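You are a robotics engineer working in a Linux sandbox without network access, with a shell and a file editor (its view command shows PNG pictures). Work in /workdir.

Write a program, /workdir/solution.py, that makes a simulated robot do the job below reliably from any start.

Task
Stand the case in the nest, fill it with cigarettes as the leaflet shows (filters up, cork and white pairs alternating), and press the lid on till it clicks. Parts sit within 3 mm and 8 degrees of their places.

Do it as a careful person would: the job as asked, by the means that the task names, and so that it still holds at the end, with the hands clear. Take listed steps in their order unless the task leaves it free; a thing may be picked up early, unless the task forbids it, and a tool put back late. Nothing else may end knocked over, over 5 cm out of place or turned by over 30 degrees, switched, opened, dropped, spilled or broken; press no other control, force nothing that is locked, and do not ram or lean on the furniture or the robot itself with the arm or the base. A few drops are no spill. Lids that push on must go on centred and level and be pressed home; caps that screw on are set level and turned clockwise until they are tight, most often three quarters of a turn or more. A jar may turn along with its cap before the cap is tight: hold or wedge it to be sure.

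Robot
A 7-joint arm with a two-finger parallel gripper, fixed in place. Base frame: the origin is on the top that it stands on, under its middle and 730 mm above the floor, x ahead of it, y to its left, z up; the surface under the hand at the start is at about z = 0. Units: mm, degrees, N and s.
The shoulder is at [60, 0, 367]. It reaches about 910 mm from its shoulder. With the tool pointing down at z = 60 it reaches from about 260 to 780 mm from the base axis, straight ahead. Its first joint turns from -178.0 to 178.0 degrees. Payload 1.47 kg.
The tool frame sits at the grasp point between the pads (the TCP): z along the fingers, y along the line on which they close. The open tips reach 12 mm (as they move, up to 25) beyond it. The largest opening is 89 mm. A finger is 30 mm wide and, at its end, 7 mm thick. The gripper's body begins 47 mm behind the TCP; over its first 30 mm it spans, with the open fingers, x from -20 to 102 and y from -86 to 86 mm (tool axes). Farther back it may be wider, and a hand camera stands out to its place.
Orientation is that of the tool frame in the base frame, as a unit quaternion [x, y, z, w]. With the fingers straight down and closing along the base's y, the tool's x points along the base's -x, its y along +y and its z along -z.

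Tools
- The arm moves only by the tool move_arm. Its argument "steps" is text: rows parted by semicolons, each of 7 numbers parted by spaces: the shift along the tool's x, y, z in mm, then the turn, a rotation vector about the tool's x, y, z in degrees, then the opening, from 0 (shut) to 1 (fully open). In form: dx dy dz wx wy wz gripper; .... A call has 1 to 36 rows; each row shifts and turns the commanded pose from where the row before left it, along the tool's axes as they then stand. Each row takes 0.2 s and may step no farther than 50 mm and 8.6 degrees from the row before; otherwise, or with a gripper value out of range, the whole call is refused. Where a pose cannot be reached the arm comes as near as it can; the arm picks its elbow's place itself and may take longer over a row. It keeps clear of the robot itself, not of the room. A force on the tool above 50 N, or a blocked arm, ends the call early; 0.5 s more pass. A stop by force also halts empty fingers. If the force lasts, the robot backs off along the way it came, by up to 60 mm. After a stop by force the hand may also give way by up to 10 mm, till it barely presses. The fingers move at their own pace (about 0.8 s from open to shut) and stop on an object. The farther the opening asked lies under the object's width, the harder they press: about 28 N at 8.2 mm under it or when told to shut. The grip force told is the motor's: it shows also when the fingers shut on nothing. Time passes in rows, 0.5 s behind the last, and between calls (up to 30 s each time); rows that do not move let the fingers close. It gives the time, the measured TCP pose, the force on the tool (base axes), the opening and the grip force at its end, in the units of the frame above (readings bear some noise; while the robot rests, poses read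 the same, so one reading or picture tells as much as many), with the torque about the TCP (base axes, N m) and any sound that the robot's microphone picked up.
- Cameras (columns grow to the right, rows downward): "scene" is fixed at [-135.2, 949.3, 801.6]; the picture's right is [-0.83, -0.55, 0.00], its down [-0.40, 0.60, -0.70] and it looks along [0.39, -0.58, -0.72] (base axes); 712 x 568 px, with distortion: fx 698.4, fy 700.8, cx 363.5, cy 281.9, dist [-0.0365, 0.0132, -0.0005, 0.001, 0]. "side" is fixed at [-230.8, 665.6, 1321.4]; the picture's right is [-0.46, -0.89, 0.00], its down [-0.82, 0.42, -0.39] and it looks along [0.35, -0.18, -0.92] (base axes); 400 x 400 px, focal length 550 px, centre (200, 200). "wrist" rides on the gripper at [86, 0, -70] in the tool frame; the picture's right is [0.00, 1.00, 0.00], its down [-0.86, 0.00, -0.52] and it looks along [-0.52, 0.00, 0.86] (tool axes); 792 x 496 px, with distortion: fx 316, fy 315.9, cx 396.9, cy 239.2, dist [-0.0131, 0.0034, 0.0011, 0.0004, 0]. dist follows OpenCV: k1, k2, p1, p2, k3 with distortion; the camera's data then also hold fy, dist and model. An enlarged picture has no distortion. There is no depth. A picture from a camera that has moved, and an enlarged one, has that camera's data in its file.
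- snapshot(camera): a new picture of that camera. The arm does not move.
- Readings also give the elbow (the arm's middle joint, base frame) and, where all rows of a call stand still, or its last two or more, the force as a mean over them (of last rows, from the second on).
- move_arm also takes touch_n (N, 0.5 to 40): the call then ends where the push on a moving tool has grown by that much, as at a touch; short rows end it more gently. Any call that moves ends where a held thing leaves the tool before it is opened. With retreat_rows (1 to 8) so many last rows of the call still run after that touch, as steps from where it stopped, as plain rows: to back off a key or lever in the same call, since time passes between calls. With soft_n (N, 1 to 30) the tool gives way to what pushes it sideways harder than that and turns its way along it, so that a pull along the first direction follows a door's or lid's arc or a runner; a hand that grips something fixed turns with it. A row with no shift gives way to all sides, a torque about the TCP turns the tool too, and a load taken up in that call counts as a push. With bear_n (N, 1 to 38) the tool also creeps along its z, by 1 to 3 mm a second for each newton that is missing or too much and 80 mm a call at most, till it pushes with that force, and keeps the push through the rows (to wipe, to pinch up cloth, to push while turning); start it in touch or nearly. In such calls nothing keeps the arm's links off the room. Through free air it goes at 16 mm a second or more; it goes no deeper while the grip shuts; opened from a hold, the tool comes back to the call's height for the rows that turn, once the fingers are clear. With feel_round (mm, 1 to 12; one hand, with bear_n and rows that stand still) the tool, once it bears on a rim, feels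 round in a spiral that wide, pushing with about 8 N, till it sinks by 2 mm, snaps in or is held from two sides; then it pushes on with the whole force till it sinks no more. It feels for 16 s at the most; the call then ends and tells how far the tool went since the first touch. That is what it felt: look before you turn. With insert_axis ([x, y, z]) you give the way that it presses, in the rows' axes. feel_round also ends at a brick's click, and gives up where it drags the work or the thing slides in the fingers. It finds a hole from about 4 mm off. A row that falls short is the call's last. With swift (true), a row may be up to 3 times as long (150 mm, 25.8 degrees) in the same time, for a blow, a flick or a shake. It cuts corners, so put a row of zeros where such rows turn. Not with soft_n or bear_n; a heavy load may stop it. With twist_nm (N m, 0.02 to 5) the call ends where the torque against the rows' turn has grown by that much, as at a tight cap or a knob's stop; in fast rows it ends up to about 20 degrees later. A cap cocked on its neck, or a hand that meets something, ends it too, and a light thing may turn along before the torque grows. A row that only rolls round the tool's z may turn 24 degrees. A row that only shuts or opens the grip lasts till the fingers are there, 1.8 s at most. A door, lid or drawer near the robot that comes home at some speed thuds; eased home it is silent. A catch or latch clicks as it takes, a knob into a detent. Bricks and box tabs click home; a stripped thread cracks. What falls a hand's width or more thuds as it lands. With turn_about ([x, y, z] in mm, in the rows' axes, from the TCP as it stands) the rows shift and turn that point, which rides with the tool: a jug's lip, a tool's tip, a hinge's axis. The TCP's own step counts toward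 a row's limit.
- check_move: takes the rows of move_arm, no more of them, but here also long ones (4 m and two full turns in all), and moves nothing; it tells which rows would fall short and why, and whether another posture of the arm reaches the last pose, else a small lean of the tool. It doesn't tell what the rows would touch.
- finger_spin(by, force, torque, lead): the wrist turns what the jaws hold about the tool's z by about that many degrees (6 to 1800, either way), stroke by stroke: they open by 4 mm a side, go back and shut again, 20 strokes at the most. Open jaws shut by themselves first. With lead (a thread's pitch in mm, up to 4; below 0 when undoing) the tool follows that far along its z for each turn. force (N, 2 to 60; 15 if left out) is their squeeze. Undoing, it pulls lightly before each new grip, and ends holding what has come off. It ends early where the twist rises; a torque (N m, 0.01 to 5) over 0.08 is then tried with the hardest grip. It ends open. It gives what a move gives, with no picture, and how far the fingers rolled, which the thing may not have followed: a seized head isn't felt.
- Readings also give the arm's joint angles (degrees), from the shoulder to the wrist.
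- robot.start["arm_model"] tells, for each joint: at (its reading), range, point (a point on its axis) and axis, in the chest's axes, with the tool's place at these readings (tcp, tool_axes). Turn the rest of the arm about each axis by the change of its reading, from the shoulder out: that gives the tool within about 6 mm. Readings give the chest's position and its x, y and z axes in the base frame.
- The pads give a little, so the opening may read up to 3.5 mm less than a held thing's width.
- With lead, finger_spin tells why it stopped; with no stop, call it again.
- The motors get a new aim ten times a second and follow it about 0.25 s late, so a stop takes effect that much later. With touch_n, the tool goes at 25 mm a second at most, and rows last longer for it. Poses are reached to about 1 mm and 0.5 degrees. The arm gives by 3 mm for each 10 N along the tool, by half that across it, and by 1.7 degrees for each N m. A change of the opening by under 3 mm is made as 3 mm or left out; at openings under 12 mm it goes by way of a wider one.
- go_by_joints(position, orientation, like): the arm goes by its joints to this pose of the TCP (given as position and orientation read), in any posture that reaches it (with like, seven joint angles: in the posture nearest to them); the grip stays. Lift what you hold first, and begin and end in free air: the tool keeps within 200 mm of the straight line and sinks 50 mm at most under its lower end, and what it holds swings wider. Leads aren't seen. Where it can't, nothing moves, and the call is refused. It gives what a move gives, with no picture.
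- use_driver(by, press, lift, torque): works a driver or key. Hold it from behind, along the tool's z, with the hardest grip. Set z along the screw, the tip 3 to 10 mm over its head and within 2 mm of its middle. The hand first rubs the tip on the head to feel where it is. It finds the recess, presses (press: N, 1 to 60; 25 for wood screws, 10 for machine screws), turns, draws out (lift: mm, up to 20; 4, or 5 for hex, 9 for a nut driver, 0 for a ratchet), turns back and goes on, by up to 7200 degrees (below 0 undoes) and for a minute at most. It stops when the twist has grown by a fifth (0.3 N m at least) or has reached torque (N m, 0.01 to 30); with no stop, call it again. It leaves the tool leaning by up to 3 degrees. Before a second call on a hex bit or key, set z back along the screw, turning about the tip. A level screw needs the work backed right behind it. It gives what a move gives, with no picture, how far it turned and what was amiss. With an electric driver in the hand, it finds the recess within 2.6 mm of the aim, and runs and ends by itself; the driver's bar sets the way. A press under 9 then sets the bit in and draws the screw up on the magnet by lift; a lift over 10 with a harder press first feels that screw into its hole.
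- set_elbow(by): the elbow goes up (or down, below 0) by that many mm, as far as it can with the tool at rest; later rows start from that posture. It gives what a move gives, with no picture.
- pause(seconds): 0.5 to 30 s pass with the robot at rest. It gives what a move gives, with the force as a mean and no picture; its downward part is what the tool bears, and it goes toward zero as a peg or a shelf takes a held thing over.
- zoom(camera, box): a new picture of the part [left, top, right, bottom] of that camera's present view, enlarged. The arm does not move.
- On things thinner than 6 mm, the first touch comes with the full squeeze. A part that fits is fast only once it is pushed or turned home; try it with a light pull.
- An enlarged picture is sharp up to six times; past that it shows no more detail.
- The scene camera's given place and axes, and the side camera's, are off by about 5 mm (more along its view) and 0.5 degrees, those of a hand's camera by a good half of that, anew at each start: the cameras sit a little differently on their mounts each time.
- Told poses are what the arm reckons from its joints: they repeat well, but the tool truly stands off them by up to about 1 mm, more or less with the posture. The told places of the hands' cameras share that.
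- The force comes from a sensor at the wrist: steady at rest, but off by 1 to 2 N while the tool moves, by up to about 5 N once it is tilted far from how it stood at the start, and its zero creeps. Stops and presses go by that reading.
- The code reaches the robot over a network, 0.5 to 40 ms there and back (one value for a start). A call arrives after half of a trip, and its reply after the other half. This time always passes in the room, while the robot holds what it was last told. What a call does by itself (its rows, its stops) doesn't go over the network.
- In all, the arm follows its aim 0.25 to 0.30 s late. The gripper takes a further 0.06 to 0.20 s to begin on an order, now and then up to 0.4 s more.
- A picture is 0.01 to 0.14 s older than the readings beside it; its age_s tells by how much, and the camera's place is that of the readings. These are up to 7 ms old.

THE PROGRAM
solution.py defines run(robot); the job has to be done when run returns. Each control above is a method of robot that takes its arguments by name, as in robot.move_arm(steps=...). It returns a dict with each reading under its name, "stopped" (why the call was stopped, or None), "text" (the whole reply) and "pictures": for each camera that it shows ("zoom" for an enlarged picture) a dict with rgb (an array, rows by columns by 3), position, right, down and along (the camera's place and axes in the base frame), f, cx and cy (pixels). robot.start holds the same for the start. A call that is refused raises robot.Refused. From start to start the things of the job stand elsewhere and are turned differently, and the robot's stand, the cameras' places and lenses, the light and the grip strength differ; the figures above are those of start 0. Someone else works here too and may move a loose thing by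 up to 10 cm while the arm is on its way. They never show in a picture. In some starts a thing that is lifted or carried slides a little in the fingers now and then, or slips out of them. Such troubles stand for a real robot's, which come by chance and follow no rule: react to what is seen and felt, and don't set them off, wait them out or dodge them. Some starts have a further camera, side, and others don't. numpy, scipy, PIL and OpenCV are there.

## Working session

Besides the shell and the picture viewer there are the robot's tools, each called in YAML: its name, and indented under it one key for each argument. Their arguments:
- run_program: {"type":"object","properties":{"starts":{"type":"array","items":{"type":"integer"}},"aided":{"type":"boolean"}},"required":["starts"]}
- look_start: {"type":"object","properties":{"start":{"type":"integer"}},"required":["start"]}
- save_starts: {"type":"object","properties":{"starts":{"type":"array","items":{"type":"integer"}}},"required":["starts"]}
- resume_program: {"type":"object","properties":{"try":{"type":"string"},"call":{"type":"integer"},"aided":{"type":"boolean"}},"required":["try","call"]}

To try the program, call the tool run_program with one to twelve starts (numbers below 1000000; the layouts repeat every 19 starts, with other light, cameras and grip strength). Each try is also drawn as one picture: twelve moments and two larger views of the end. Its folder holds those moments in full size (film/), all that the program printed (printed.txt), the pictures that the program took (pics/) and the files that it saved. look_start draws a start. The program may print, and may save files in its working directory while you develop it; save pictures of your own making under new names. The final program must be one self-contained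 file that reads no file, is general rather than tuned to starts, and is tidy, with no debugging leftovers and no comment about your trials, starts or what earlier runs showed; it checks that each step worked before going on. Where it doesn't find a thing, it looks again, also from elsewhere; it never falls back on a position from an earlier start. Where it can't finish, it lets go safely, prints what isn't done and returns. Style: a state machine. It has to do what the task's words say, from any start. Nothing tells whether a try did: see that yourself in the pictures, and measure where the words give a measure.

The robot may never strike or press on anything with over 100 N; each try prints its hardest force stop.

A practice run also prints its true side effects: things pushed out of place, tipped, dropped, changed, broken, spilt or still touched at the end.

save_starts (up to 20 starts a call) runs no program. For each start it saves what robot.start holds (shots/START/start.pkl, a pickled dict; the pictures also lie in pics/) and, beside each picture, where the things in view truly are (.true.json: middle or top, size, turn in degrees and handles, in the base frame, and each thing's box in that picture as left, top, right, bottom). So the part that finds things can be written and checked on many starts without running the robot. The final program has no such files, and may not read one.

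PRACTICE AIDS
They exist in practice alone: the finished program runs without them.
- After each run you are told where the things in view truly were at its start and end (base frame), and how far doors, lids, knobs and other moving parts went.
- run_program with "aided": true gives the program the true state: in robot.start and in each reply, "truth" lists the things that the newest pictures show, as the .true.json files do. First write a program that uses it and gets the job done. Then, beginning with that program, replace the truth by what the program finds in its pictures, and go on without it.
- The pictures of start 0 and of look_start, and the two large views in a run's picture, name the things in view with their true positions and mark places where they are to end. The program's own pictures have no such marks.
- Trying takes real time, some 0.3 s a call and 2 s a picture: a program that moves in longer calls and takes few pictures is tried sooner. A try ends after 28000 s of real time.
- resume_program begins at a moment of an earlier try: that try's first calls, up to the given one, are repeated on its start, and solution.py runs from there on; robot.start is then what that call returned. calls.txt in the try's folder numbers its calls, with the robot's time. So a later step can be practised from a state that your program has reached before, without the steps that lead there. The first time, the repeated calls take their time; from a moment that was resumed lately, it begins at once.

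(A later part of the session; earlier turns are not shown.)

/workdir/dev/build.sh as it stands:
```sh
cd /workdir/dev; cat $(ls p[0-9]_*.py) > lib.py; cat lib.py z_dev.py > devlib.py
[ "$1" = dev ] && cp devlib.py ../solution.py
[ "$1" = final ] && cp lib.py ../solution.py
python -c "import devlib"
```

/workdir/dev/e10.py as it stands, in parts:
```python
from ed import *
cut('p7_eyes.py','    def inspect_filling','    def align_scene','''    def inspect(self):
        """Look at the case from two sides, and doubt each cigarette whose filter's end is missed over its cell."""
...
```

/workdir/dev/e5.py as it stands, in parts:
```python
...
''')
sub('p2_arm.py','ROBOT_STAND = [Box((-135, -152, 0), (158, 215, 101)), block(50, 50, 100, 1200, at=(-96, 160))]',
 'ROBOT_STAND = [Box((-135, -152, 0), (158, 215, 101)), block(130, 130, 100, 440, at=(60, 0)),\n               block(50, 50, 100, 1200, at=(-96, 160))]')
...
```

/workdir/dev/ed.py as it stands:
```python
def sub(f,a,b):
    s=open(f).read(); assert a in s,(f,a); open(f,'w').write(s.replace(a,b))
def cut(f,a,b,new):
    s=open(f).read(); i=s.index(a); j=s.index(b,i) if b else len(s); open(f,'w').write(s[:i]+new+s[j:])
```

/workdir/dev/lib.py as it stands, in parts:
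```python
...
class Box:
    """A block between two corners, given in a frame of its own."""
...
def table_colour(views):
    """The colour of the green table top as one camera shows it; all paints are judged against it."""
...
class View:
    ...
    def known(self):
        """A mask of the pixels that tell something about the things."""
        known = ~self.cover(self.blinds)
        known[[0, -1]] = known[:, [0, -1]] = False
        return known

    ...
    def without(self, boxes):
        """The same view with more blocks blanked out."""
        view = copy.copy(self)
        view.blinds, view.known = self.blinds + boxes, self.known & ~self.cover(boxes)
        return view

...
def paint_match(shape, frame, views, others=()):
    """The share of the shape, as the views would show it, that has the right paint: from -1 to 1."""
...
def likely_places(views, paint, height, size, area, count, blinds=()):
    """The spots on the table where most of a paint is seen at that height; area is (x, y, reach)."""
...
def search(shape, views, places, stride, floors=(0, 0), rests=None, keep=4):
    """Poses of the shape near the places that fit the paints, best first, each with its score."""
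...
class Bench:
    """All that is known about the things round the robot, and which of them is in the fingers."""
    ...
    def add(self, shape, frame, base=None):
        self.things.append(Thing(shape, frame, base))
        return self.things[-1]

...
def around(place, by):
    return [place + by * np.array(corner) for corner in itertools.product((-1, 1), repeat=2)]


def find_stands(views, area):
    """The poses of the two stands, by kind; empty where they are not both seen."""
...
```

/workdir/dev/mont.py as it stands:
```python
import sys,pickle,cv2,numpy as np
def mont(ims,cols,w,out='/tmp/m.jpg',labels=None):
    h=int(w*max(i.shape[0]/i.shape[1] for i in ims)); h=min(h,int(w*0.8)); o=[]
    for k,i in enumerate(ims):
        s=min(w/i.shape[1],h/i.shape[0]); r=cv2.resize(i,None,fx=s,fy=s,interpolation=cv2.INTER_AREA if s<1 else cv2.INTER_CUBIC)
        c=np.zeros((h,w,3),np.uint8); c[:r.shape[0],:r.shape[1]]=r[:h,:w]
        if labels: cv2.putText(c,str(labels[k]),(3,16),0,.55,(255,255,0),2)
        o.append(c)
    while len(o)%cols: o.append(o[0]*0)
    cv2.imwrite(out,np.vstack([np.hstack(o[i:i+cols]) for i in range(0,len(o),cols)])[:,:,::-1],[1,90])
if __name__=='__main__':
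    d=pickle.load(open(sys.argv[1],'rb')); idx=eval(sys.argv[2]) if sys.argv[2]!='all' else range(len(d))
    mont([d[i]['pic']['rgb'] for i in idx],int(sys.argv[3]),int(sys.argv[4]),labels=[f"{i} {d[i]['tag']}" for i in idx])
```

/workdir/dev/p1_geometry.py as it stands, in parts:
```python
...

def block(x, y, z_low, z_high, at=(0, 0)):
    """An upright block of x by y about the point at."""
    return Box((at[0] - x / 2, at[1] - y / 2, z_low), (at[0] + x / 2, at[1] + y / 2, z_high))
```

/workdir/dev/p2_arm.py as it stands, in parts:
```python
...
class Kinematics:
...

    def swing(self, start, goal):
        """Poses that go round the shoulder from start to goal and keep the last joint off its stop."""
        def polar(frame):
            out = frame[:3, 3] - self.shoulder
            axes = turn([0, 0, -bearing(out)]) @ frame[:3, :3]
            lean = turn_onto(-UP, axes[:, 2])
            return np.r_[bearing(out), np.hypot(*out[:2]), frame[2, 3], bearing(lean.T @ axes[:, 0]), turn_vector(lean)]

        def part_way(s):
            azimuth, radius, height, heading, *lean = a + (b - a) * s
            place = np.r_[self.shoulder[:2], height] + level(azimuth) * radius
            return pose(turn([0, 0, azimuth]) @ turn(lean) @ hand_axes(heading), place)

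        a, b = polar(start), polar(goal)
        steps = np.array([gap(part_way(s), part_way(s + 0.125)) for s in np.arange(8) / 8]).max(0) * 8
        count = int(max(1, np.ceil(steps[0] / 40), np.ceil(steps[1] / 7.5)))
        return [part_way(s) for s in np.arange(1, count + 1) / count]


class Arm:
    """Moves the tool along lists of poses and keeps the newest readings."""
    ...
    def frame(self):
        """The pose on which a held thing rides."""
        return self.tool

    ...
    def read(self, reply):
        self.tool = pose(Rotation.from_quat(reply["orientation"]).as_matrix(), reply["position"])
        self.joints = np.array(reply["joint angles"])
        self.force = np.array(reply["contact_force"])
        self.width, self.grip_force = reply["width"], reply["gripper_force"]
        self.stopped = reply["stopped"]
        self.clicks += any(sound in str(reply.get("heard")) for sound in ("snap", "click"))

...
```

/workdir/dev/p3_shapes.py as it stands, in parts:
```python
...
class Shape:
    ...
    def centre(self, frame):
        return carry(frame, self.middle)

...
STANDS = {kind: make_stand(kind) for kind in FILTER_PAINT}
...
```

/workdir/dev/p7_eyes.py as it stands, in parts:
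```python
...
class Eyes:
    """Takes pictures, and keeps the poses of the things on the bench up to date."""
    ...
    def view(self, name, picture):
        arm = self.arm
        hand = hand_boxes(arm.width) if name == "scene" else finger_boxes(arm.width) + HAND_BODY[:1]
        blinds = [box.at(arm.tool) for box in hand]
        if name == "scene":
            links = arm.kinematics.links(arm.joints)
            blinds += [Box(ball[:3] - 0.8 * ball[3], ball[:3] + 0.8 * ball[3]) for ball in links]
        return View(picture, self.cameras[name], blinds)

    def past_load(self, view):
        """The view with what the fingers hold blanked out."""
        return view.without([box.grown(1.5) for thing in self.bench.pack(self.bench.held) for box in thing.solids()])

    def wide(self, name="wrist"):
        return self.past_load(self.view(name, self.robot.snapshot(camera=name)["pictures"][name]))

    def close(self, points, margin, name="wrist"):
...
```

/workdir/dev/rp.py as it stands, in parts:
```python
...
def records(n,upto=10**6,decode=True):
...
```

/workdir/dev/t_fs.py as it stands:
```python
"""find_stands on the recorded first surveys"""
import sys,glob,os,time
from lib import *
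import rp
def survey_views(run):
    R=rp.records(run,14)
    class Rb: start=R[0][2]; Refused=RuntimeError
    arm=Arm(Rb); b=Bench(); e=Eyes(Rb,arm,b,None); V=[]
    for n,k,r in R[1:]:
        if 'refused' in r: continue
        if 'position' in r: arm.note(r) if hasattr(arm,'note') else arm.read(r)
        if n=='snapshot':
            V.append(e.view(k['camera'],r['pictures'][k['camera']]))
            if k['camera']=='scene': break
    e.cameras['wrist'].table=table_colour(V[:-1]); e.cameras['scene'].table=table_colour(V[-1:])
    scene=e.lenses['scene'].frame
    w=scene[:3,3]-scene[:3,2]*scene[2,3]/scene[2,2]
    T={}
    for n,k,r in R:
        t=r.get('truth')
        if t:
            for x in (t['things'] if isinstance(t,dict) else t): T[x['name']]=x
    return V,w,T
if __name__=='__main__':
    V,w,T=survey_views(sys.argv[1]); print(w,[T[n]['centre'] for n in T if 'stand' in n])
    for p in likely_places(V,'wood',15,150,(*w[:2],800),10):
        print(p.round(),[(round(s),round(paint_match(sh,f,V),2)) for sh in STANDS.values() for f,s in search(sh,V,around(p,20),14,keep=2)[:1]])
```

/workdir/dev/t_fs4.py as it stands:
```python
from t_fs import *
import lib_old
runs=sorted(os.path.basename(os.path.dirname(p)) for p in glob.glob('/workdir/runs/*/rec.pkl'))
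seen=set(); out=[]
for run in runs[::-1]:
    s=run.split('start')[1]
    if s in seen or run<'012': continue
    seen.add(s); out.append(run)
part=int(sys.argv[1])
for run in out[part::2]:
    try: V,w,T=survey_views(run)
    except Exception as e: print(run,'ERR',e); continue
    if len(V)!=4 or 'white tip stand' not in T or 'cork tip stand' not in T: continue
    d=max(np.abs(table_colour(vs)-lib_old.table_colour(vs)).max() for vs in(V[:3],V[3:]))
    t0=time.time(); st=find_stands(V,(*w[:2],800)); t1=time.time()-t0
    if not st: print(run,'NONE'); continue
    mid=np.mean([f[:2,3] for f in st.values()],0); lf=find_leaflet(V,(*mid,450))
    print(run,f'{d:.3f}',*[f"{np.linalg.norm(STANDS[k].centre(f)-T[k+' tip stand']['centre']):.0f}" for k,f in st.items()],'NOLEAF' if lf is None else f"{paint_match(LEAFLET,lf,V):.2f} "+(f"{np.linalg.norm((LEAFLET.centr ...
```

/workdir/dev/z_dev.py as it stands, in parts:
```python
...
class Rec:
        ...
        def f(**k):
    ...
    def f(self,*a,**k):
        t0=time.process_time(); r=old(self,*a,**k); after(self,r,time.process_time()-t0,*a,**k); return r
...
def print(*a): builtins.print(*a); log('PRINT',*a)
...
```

View /tmp/m.jpg

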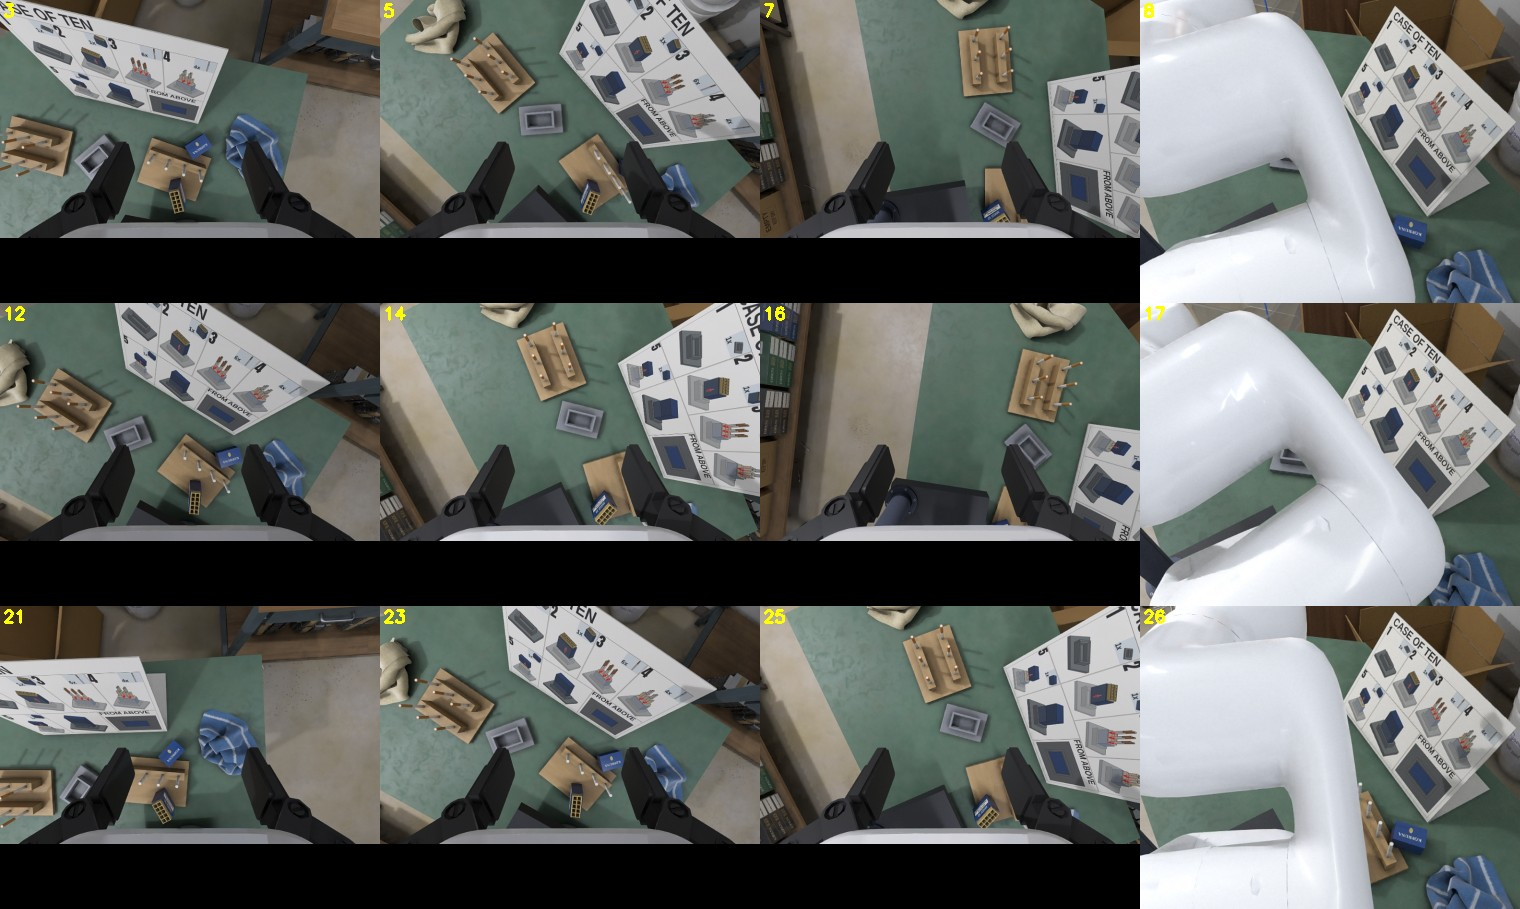

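```bash
cd /workdir/dev && cat > t_fs5.py <<'E'
from t_fs import *
V,w,T=survey_views(sys.argv[1])
print(V[0].camera.table,V[3].camera.table,V[3].known.mean())
for views in (V,V[:3]):
    for p in likely_places(views,'wood',15,150,(*w[:2],800),6):
        print(p.round(),[(round(s),round(paint_match(sh,f,views),2),sh.centre(f).round()[:2]) for sh in STANDS.values() for f,s in search(sh,views,around(p,20),14,keep=2)[:1]])
    print({k:f[:2,3].round() for k,f in find_stands(views,(*w[:2],800)).items()})
im=V[3].rgb.copy(); im[~V[3].known]//=3
from mont import mont
R=rp.records(sys.argv[1],1)
mont([im,R[0][2]['pictures']['scene']['rgb']],2,600)
E
python t_fs5.py 040_start57615; cat p6_planner.py | sed -n 1,110p
```

```text
[-0.21003151 -0.10386539  4.64231   ] [-0.21335411 -0.12512445  4.5932035 ] 0.6791546328532996
[264. 539.] [(21254, np.float64(0.47), array([263., 564.])), (20004, np.float64(0.47), array([263., 563.]))]
[914. 404.] [(3566, np.float64(0.3), array([976., 488.])), (3541, np.float64(0.36), array([983., 455.]))]
[284. 124.] [(4936, np.float64(0.11), array([276., 104.])), (6269, np.float64(0.15), array([276., 100.]))]
[ 879. -351.] [(2845, np.float64(0.41), array([ 881., -355.])), (2803, np.float64(0.41), array([ 888., -351.]))]
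[614. 789.] [(3608, np.float64(0.35), array([659., 804.])), (3628, np.float64(0.41), array([664., 817.]))]
[-421.  559.] [(1140, np.float64(0.25), array([-470.,  593.])), (1154, np.float64(0.27), array([-470.,  596.]))]
{}
[264. 539.] [(36443, np.float64(0.76), array([264., 563.])), (34429, np.float64(0.76), array([263., 563.]))]
[284. 124.] [(19273, np.float64(0.45), array([276., 104.])), (20765, np.float64(0.53), array([276., 100.]))]
[269. 644.] [(36459, np.float64(0.76), array([265., 561.])), (34379, np.float64(0.76), array([263., 563.]))]
[ 879. -351.] [(3794, np.float64(0.41), array([ 881., -355.])), (3737, np.float64(0.41), array([ 888., -351.]))]
[-421.  559.] [(1520, np.float64(0.25), array([-470.,  593.])), (1539, np.float64(0.27), array([-470.,  596.]))]
[ 664. -331.] [(1441, np.float64(0.08), array([ 663., -371.])), (1600, np.float64(0.1), array([ 663., -371.]))]
{'cork': array([265., 561.]), 'white': array([276., 100.])}


# ---------------------------------------------------------------- planning

APPROACH, HOVER, TALLEST, HIGH = 55.0, 70.0, 112.0, 400.0
FREE_AZIMUTHS = (-120, 100)


def clearance(balls, boxes, enough=25.0, floor=0.0):
    """The least distance from the balls to the blocks and the table, counted up to enough."""
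    bottoms = balls[:, 2] - balls[:, 3]
    least = min(enough, bottoms.min() - floor)
    low, high = (balls[:, :3] - balls[:, 3:]).min(0) - enough, (balls[:, :3] + balls[:, 3:]).max(0) + enough
    for box in boxes:
        if (box.bounds[0] < high).all() and (box.bounds[1] > low).all():
            near = balls[bottoms < box.bounds[1][2] + enough]
            least = min(least, (box.distance(near[:, :3]) - near[:, 3]).min())
    return least


def room(poses, balls, boxes, **limits):
    """The least clearance of balls that ride on the tool, over all these poses of it."""
    return min(clearance(carry_balls(tool, balls), boxes, **limits) for tool in poses)


@functools.cache
def sweep_balls(opening, width=None):
    """The room that the hand needs to come in open, and then to shut on that width."""
    hand = hand_balls(opening)
    shut = [skin_balls(finger_boxes(width), 7, 0)] if width else []
    return np.vstack([hand, hand - (0, 0, APPROACH / 2, 0), *shut])


class Planner:
    """Chooses grasps and ways that the arm can reach and that touch nothing."""

    def __init__(self, arm, bench):
        self.arm, self.bench, self.kinematics = arm, bench, arm.kinematics
        self.random = np.random.default_rng(0)
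        self.whim = 0.0

    def load(self, thing, grip):
        return carry_balls(grip, skin_balls(self.bench.bulk(thing), 7, 0))

    def posture_at(self, tool, boxes):
        """The plain posture for a pose; None if there is none, or if the arm is not clear in it."""
        joints = self.kinematics.plain_posture(tool)
        return None if joints is None or clearance(self.kinematics.links(joints), boxes) < 12 else joints

    def posture_along(self, poses, joints, boxes):
        """The joint angles at the end of the poses; None if the arm cannot follow them or is not clear."""
        least = min(12, clearance(self.kinematics.links(joints), boxes) - 3)
        for frame in poses:
            joints = self.kinematics.solve(frame, joints)
            if joints is None or clearance(self.kinematics.links(joints), boxes) < least:
                return None
        return joints

    def way(self, start, joints, goal, balls, boxes, spare=1.0):
        """Poses from start to goal, up, round and down; or None."""
        def free(poses, floor=0.0):
            return room(poses, balls, boxes, floor=floor)

        def climbs(frame, height):
            """Up to two free ways up from the pose: plumb, slanting inwards or outwards, or back along the fingers."""
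            if height <= frame[2, 3]:
                return [[frame]]
            out, least = level(bearing(frame[:3, 3] - self.kinematics.shoulder)), min(8, free([frame]) - 0.5)
            slants = (UP, UP - 0.6 * out, UP + 0.6 * out, frame[:3, 2] / min(frame[2, 2], -0.6))
            lines = ([frame] + line(frame, shifted(frame, (height - frame[2, 3]) * slant)) for slant in slants)
            ways = (poses for poses in lines if free(poses[-1:], TALLEST) >= 18 and free(poses) >= least
                    and self.posture_at(poses[-1], boxes) is not None)
            return list(itertools.islice(ways, 2))

        if free([goal]) < spare:
            return None
        for height in (0, 190, 240, 290, 350, 420):
            ups = climbs(start, height)
            for up, down in itertools.product(ups, climbs(goal, height) if ups else ()):
                across = self.kinematics.swing(up[-1], down[-1])
                poses = up[1:] + across + down[-2::-1]
                clear = free(up[-1:] + across, TALLEST * (len(across) > 2)) >= 18
                if clear and self.posture_along(poses, joints, boxes) is not None:
                    return poses
        return None

    def route(self, goal, spare=1.0, opening=None):
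        """A way from where the tool is to the goal, for the hand and what it holds; or None."""
        bench, arm = self.bench, self.arm
        balls = hand_balls(arm.opening if opening is None else opening)
        if bench.held:
            balls = np.vstack([balls, self.load(bench.held, bench.held.local)])
        return self.way(arm.aim, arm.joints, goal, balls, bench.obstacles(), spare)

    def strain(self, tools):
        """For many tool poses at once: how awkward each is for the arm; infinite if out of the question."""
        lean = np.degrees(np.arccos(np.clip(-tools[..., 2, 2], -1, 1)))
        wrist = tools[..., :3, 3] - 300 * tools[..., :3, 2] - self.kinematics.shoulder
        stretch = np.linalg.norm(wrist, axis=-1)
        roll = np.abs(wrap(np.degrees(np.arctan2(wrist[..., 1], wrist[..., 0])
                                      - np.arctan2(tools[..., 0, 1], -tools[..., 1, 1]))))
        cost = lean / 10 + np.maximum(stretch - 660, 0) / 10 + np.maximum(300 - stretch, 0) / 15
        cost += roll / 150 + np.maximum(roll - 130, 0) / 8
        return np.where((lean < 68) & (stretch > 170) & (stretch < 750) & (roll < 170), cost, np.inf)

    def stance(self, tool, grasp, rise, boxes):
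        """What it costs to stand at a grasp, back off from it and rise, with the joint angles; or None."""
        sweep = carry_balls(tool, sweep_balls(grasp.opening, grasp.width))
        spare = clearance(sweep, boxes, enough=10)
        joints = self.posture_at(tool, boxes) if spare > 0.6 else None
```

View /tmp/m.jpg

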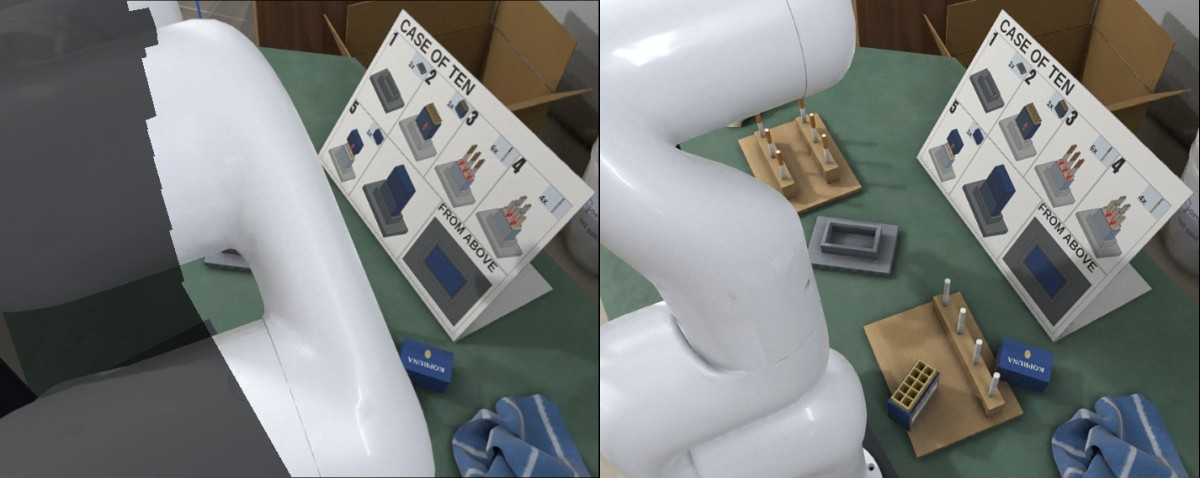

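```bash
cd /workdir/dev && python - <<'E'
from ed import *
sub('p7_eyes.py','''            links = arm.kinematics.links(arm.joints)
            blinds += [Box(ball[:3] - 0.8 * ball[3], ball[:3] + 0.8 * ball[3]) for ball in links]
''','''            blinds += arm.kinematics.blinds(arm.joints)
''')
sub('p2_arm.py','''    def swing(self''','''    def blinds(self, joints):
        """Blocks that hide as much from a camera as the arm does."""
        links = self.links(joints) * (1, 1, 1, 0.8)
        upper_arm = np.c_[np.linspace(self.shoulder, links[0, :3], 4), np.full(4, 85)]
        return [Box(ball[:3] - ball[3], ball[:3] + ball[3]) for ball in np.vstack([upper_arm, links])]

    def swing(self''')
E
sh build.sh; cat > t_mask.py <<'E'
from t_fs import *
from mont import mont
ims=[]
for run,idx in (('040_start57615',[0,8,17,26,49,120,200]),('040_start54017',[8]),('040_start55559',[8]),('040_start54531',[8]),('040_start58129',[8]),('040_start56587',[8])):
    R=rp.records(run,max(idx)+12)
    class Rb: start=R[0][2]; Refused=RuntimeError
    arm=Arm(Rb); e=Eyes(Rb,arm,Bench(),None)
    want=list(idx)
    for i,(n,k,r) in enumerate(R):
        if 'position' in r: arm.read(r)
        if want and i>=want[0] and (n=='start' or k.get('camera')=='scene'):
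            p=r['pictures'].get('zoom') or r['pictures']['scene']; v=e.view('scene',p); im=v.rgb.copy(); im[~v.known]=im[~v.known]*(1,.5,.5); ims.append(im); want.pop(0)
mont(ims,4,380)
E
python t_mask.py
```

```text
(no output)
```

View /tmp/m.jpg

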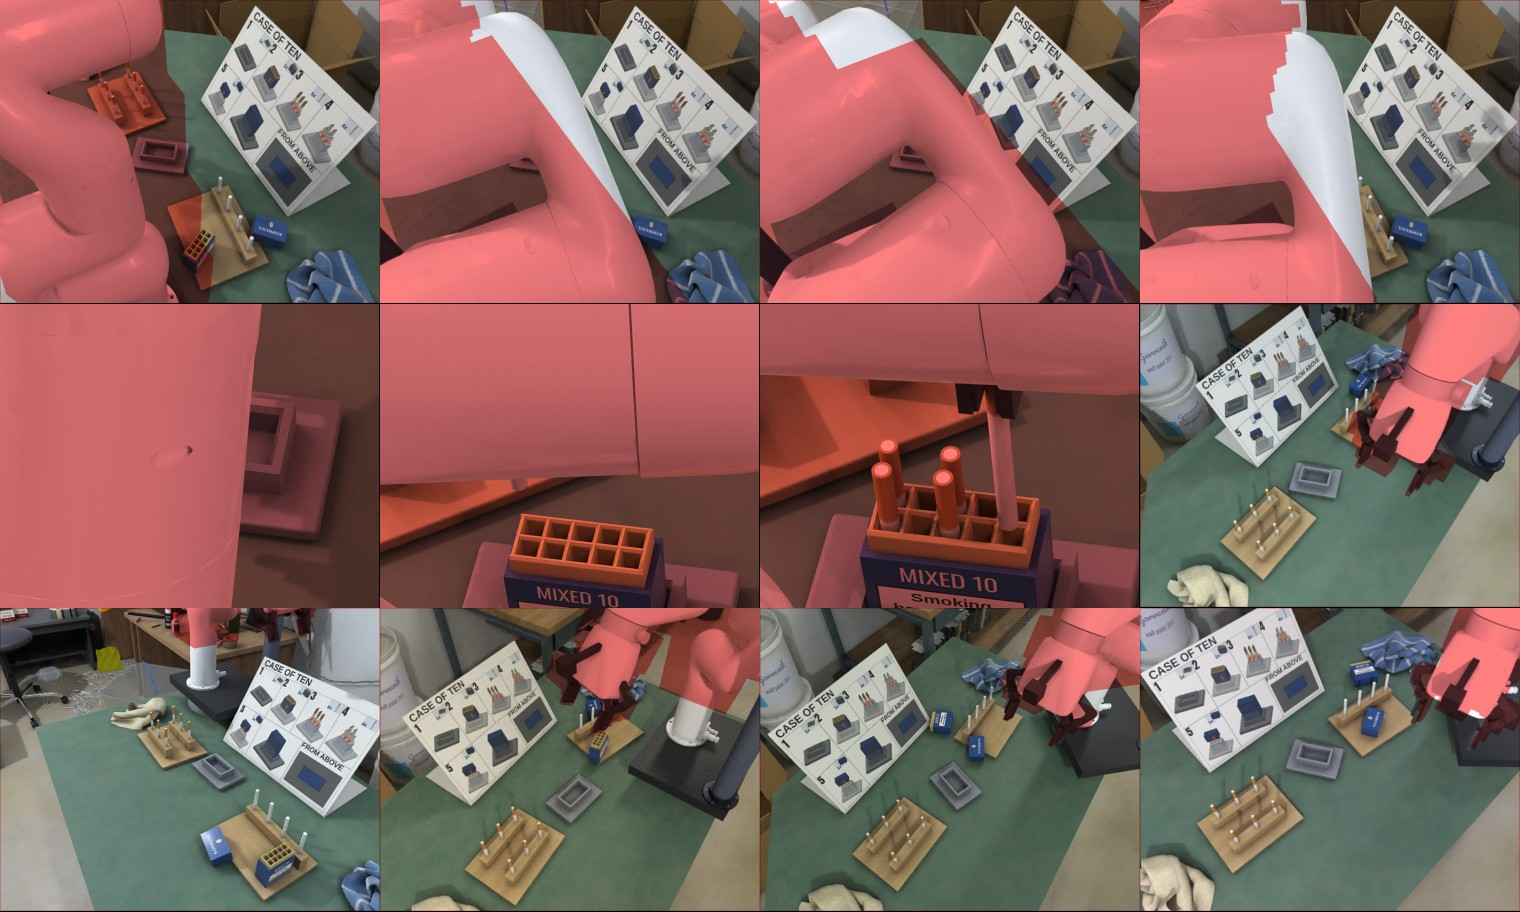

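```bash
cd /workdir/dev && python - <<'E'
from ed import *
sub('p7_eyes.py','''            blinds += arm.kinematics.blinds(arm.joints)
''','''            blinds += [cube(ball[:3], 0.8 * ball[3]) for ball in arm.kinematics.links(arm.joints)]
''')
cut('p2_arm.py','    def blinds(self, joints):','    def swing(self','''    def upper_arm(self, joints):
        """Blocks that hold the upper arm and the elbow, with room to spare."""
        return [cube(point, 105) for point in np.linspace(self.shoulder, self.links(joints)[0, :3], 3)]

''')
sub('p1_geometry.py','''def block(x, y''','''def cube(middle, half):
    return Box(middle - half, middle + half)


def block(x, y''')
sub('p7_eyes.py','''        return self.past_load(self.view(name, self.robot.snapshot(camera=name)["pictures"][name]))
''','''        view = self.past_load(self.view(name, self.robot.snapshot(camera=name)["pictures"][name]))
        return view.without(self.arm.kinematics.upper_arm(self.arm.joints)) if name == "scene" else view
''')
sub('t_fs.py',"""V.append(e.view(k['camera'],r['pictures'][k['camera']]))
""","""V.append(e.view(k['camera'],r['pictures'][k['camera']]))
            if k['camera']=='scene': V[-1]=V[-1].without(arm.kinematics.upper_arm(arm.joints)); V[-1].first=e.lenses['scene']
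""")
E
sh build.sh; cat > t_sc.py <<'E'
from t_fs import *
runs=sorted(os.path.basename(os.path.dirname(p)) for p in glob.glob('/workdir/runs/*/rec.pkl'))
seen=set(); out=[]
for run in runs[::-1]:
    s=run.split('start')[1]
    if s in seen or run<'012': continue
    seen.add(s)
    try: V,w,T=survey_views(run)
    except Exception as e: continue
    if len(V)!=4: continue
    a,b=table_colour(V[3:]),table_colour([V[3].first])
    out.append((round(float(np.abs(a-b)[:2].max()),3),round(float((a-b)[2]),2),round(V[3].known.mean(),2),run,V[3].frame[:3,3].round().tolist()))
print(len(out)); print(*sorted(out)[-6:],sep='\n'); print(); print(*sorted(out,key=lambda o:o[2])[:12],sep='\n'); print(np.percentile([o[1] for o in out],[0,10,50,90,100]))
E
python t_sc.py; python t_fs5.py 040_start57615 | tail -14 | sed 's/np.float64//g' | cut -c1-150 | head -8
```

```text
133
(0.005, 0.0, np.float64(0.92), '040_start56073', [-286.0, 956.0, 604.0])
(0.006, 0.04, np.float64(0.93), '039_start51041', [-82.0, 991.0, 599.0])
(0.007, 0.06, np.float64(0.24), '040_start57615', [52.0, -201.0, 850.0])
(0.007, 0.07, np.float64(0.95), '016_start22', [449.0, 934.0, 852.0])
(0.007, 0.08, np.float64(0.55), '024_start78', [-75.0, -185.0, 730.0])
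(0.008, -0.0, np.float64(0.91), '015_start5', [443.0, 905.0, 713.0])

(0.007, 0.06, np.float64(0.24), '040_start57615', [52.0, -201.0, 850.0])
(0.007, 0.08, np.float64(0.55), '024_start78', [-75.0, -185.0, 730.0])
(0.005, 0.0, np.float64(0.6), '039_start53611', [114.0, 224.0, 911.0])
(0.001, -0.19, np.float64(0.79), '024_start76', [-165.0, 741.0, 897.0])
(0.0, -0.01, np.float64(0.82), '015_start1', [-198.0, 866.0, 1179.0])
(0.001, 0.01, np.float64(0.83), '040_start54531', [-87.0, 790.0, 830.0])
(0.001, 0.01, np.float64(0.83), '040_start54017', [-79.0, 820.0, 894.0])
(0.001, 0.01, np.float64(0.83), '039_start47248', [-246.0, 1021.0, 1068.0])
(0.001, -0.0, np.float64(0.83), '026_start102', [-254.0, 1018.0, 1026.0])
(0.001, 0.02, np.float64(0.83), '022_start58', [-131.0, 791.0, 806.0])
(0.002, -0.07, np.float64(0.83), '016_start26', [-79.0, 698.0, 885.0])
(0.0, 0.01, np.float64(0.83), '016_start20', [-546.0, 985.0, 834.0])
[-0.19  -0.018  0.     0.038  0.12 ]
[264. 539.] [(27333, (0.76), array([264., 563.])), (25822, (0.76), array([263., 563.]))]
[284. 124.] [(14455, (0.45), array([276., 104.])), (15574, (0.53), array([276., 100.]))]
[914. 404.] [(3566, (0.3), array([976., 488.])), (3541, (0.36), array([983., 455.]))]
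[269. 644.] [(27344, (0.76), array([265., 561.])), (25784, (0.76), array([263., 563.]))]
[ 879. -351.] [(2845, (0.41), array([ 881., -355.])), (2803, (0.41), array([ 888., -351.]))]
[-421.  559.] [(1140, (0.25), array([-470.,  593.])), (1154, (0.27), array([-470.,  596.]))]
{'cork': array([265., 561.]), 'white': array([276., 100.])}
[264. 539.] [(36443, (0.76), array([264., 563.])), (34429, (0.76), array([263., 563.]))]
```

```bash
cd /workdir/dev && (python t_fs4.py 0 > /tmp/fs0.txt & python t_fs4.py 1 > /tmp/fs1.txt; wait); cat /tmp/fs0.txt /tmp/fs1.txt | wc -l; cat /tmp/fs0.txt /tmp/fs1.txt | awk '/NONE|ERR|NOLEAF/ || $3>25 || $4>25 || $5<0.52 || $6>45'
```

```text
104
```

```bash
cd /workdir/dev && awk 'length>120' p[0-9]*.py; sh build.sh dev; python -c "
print([(s,s%19) for s in (59157,59671,60185,60699,61213,61727,62241,62755,63269)])"
```

```text
[(59157, 10), (59671, 11), (60185, 12), (60699, 13), (61213, 14), (61727, 15), (62241, 16), (62755, 17), (63269, 18)]
```

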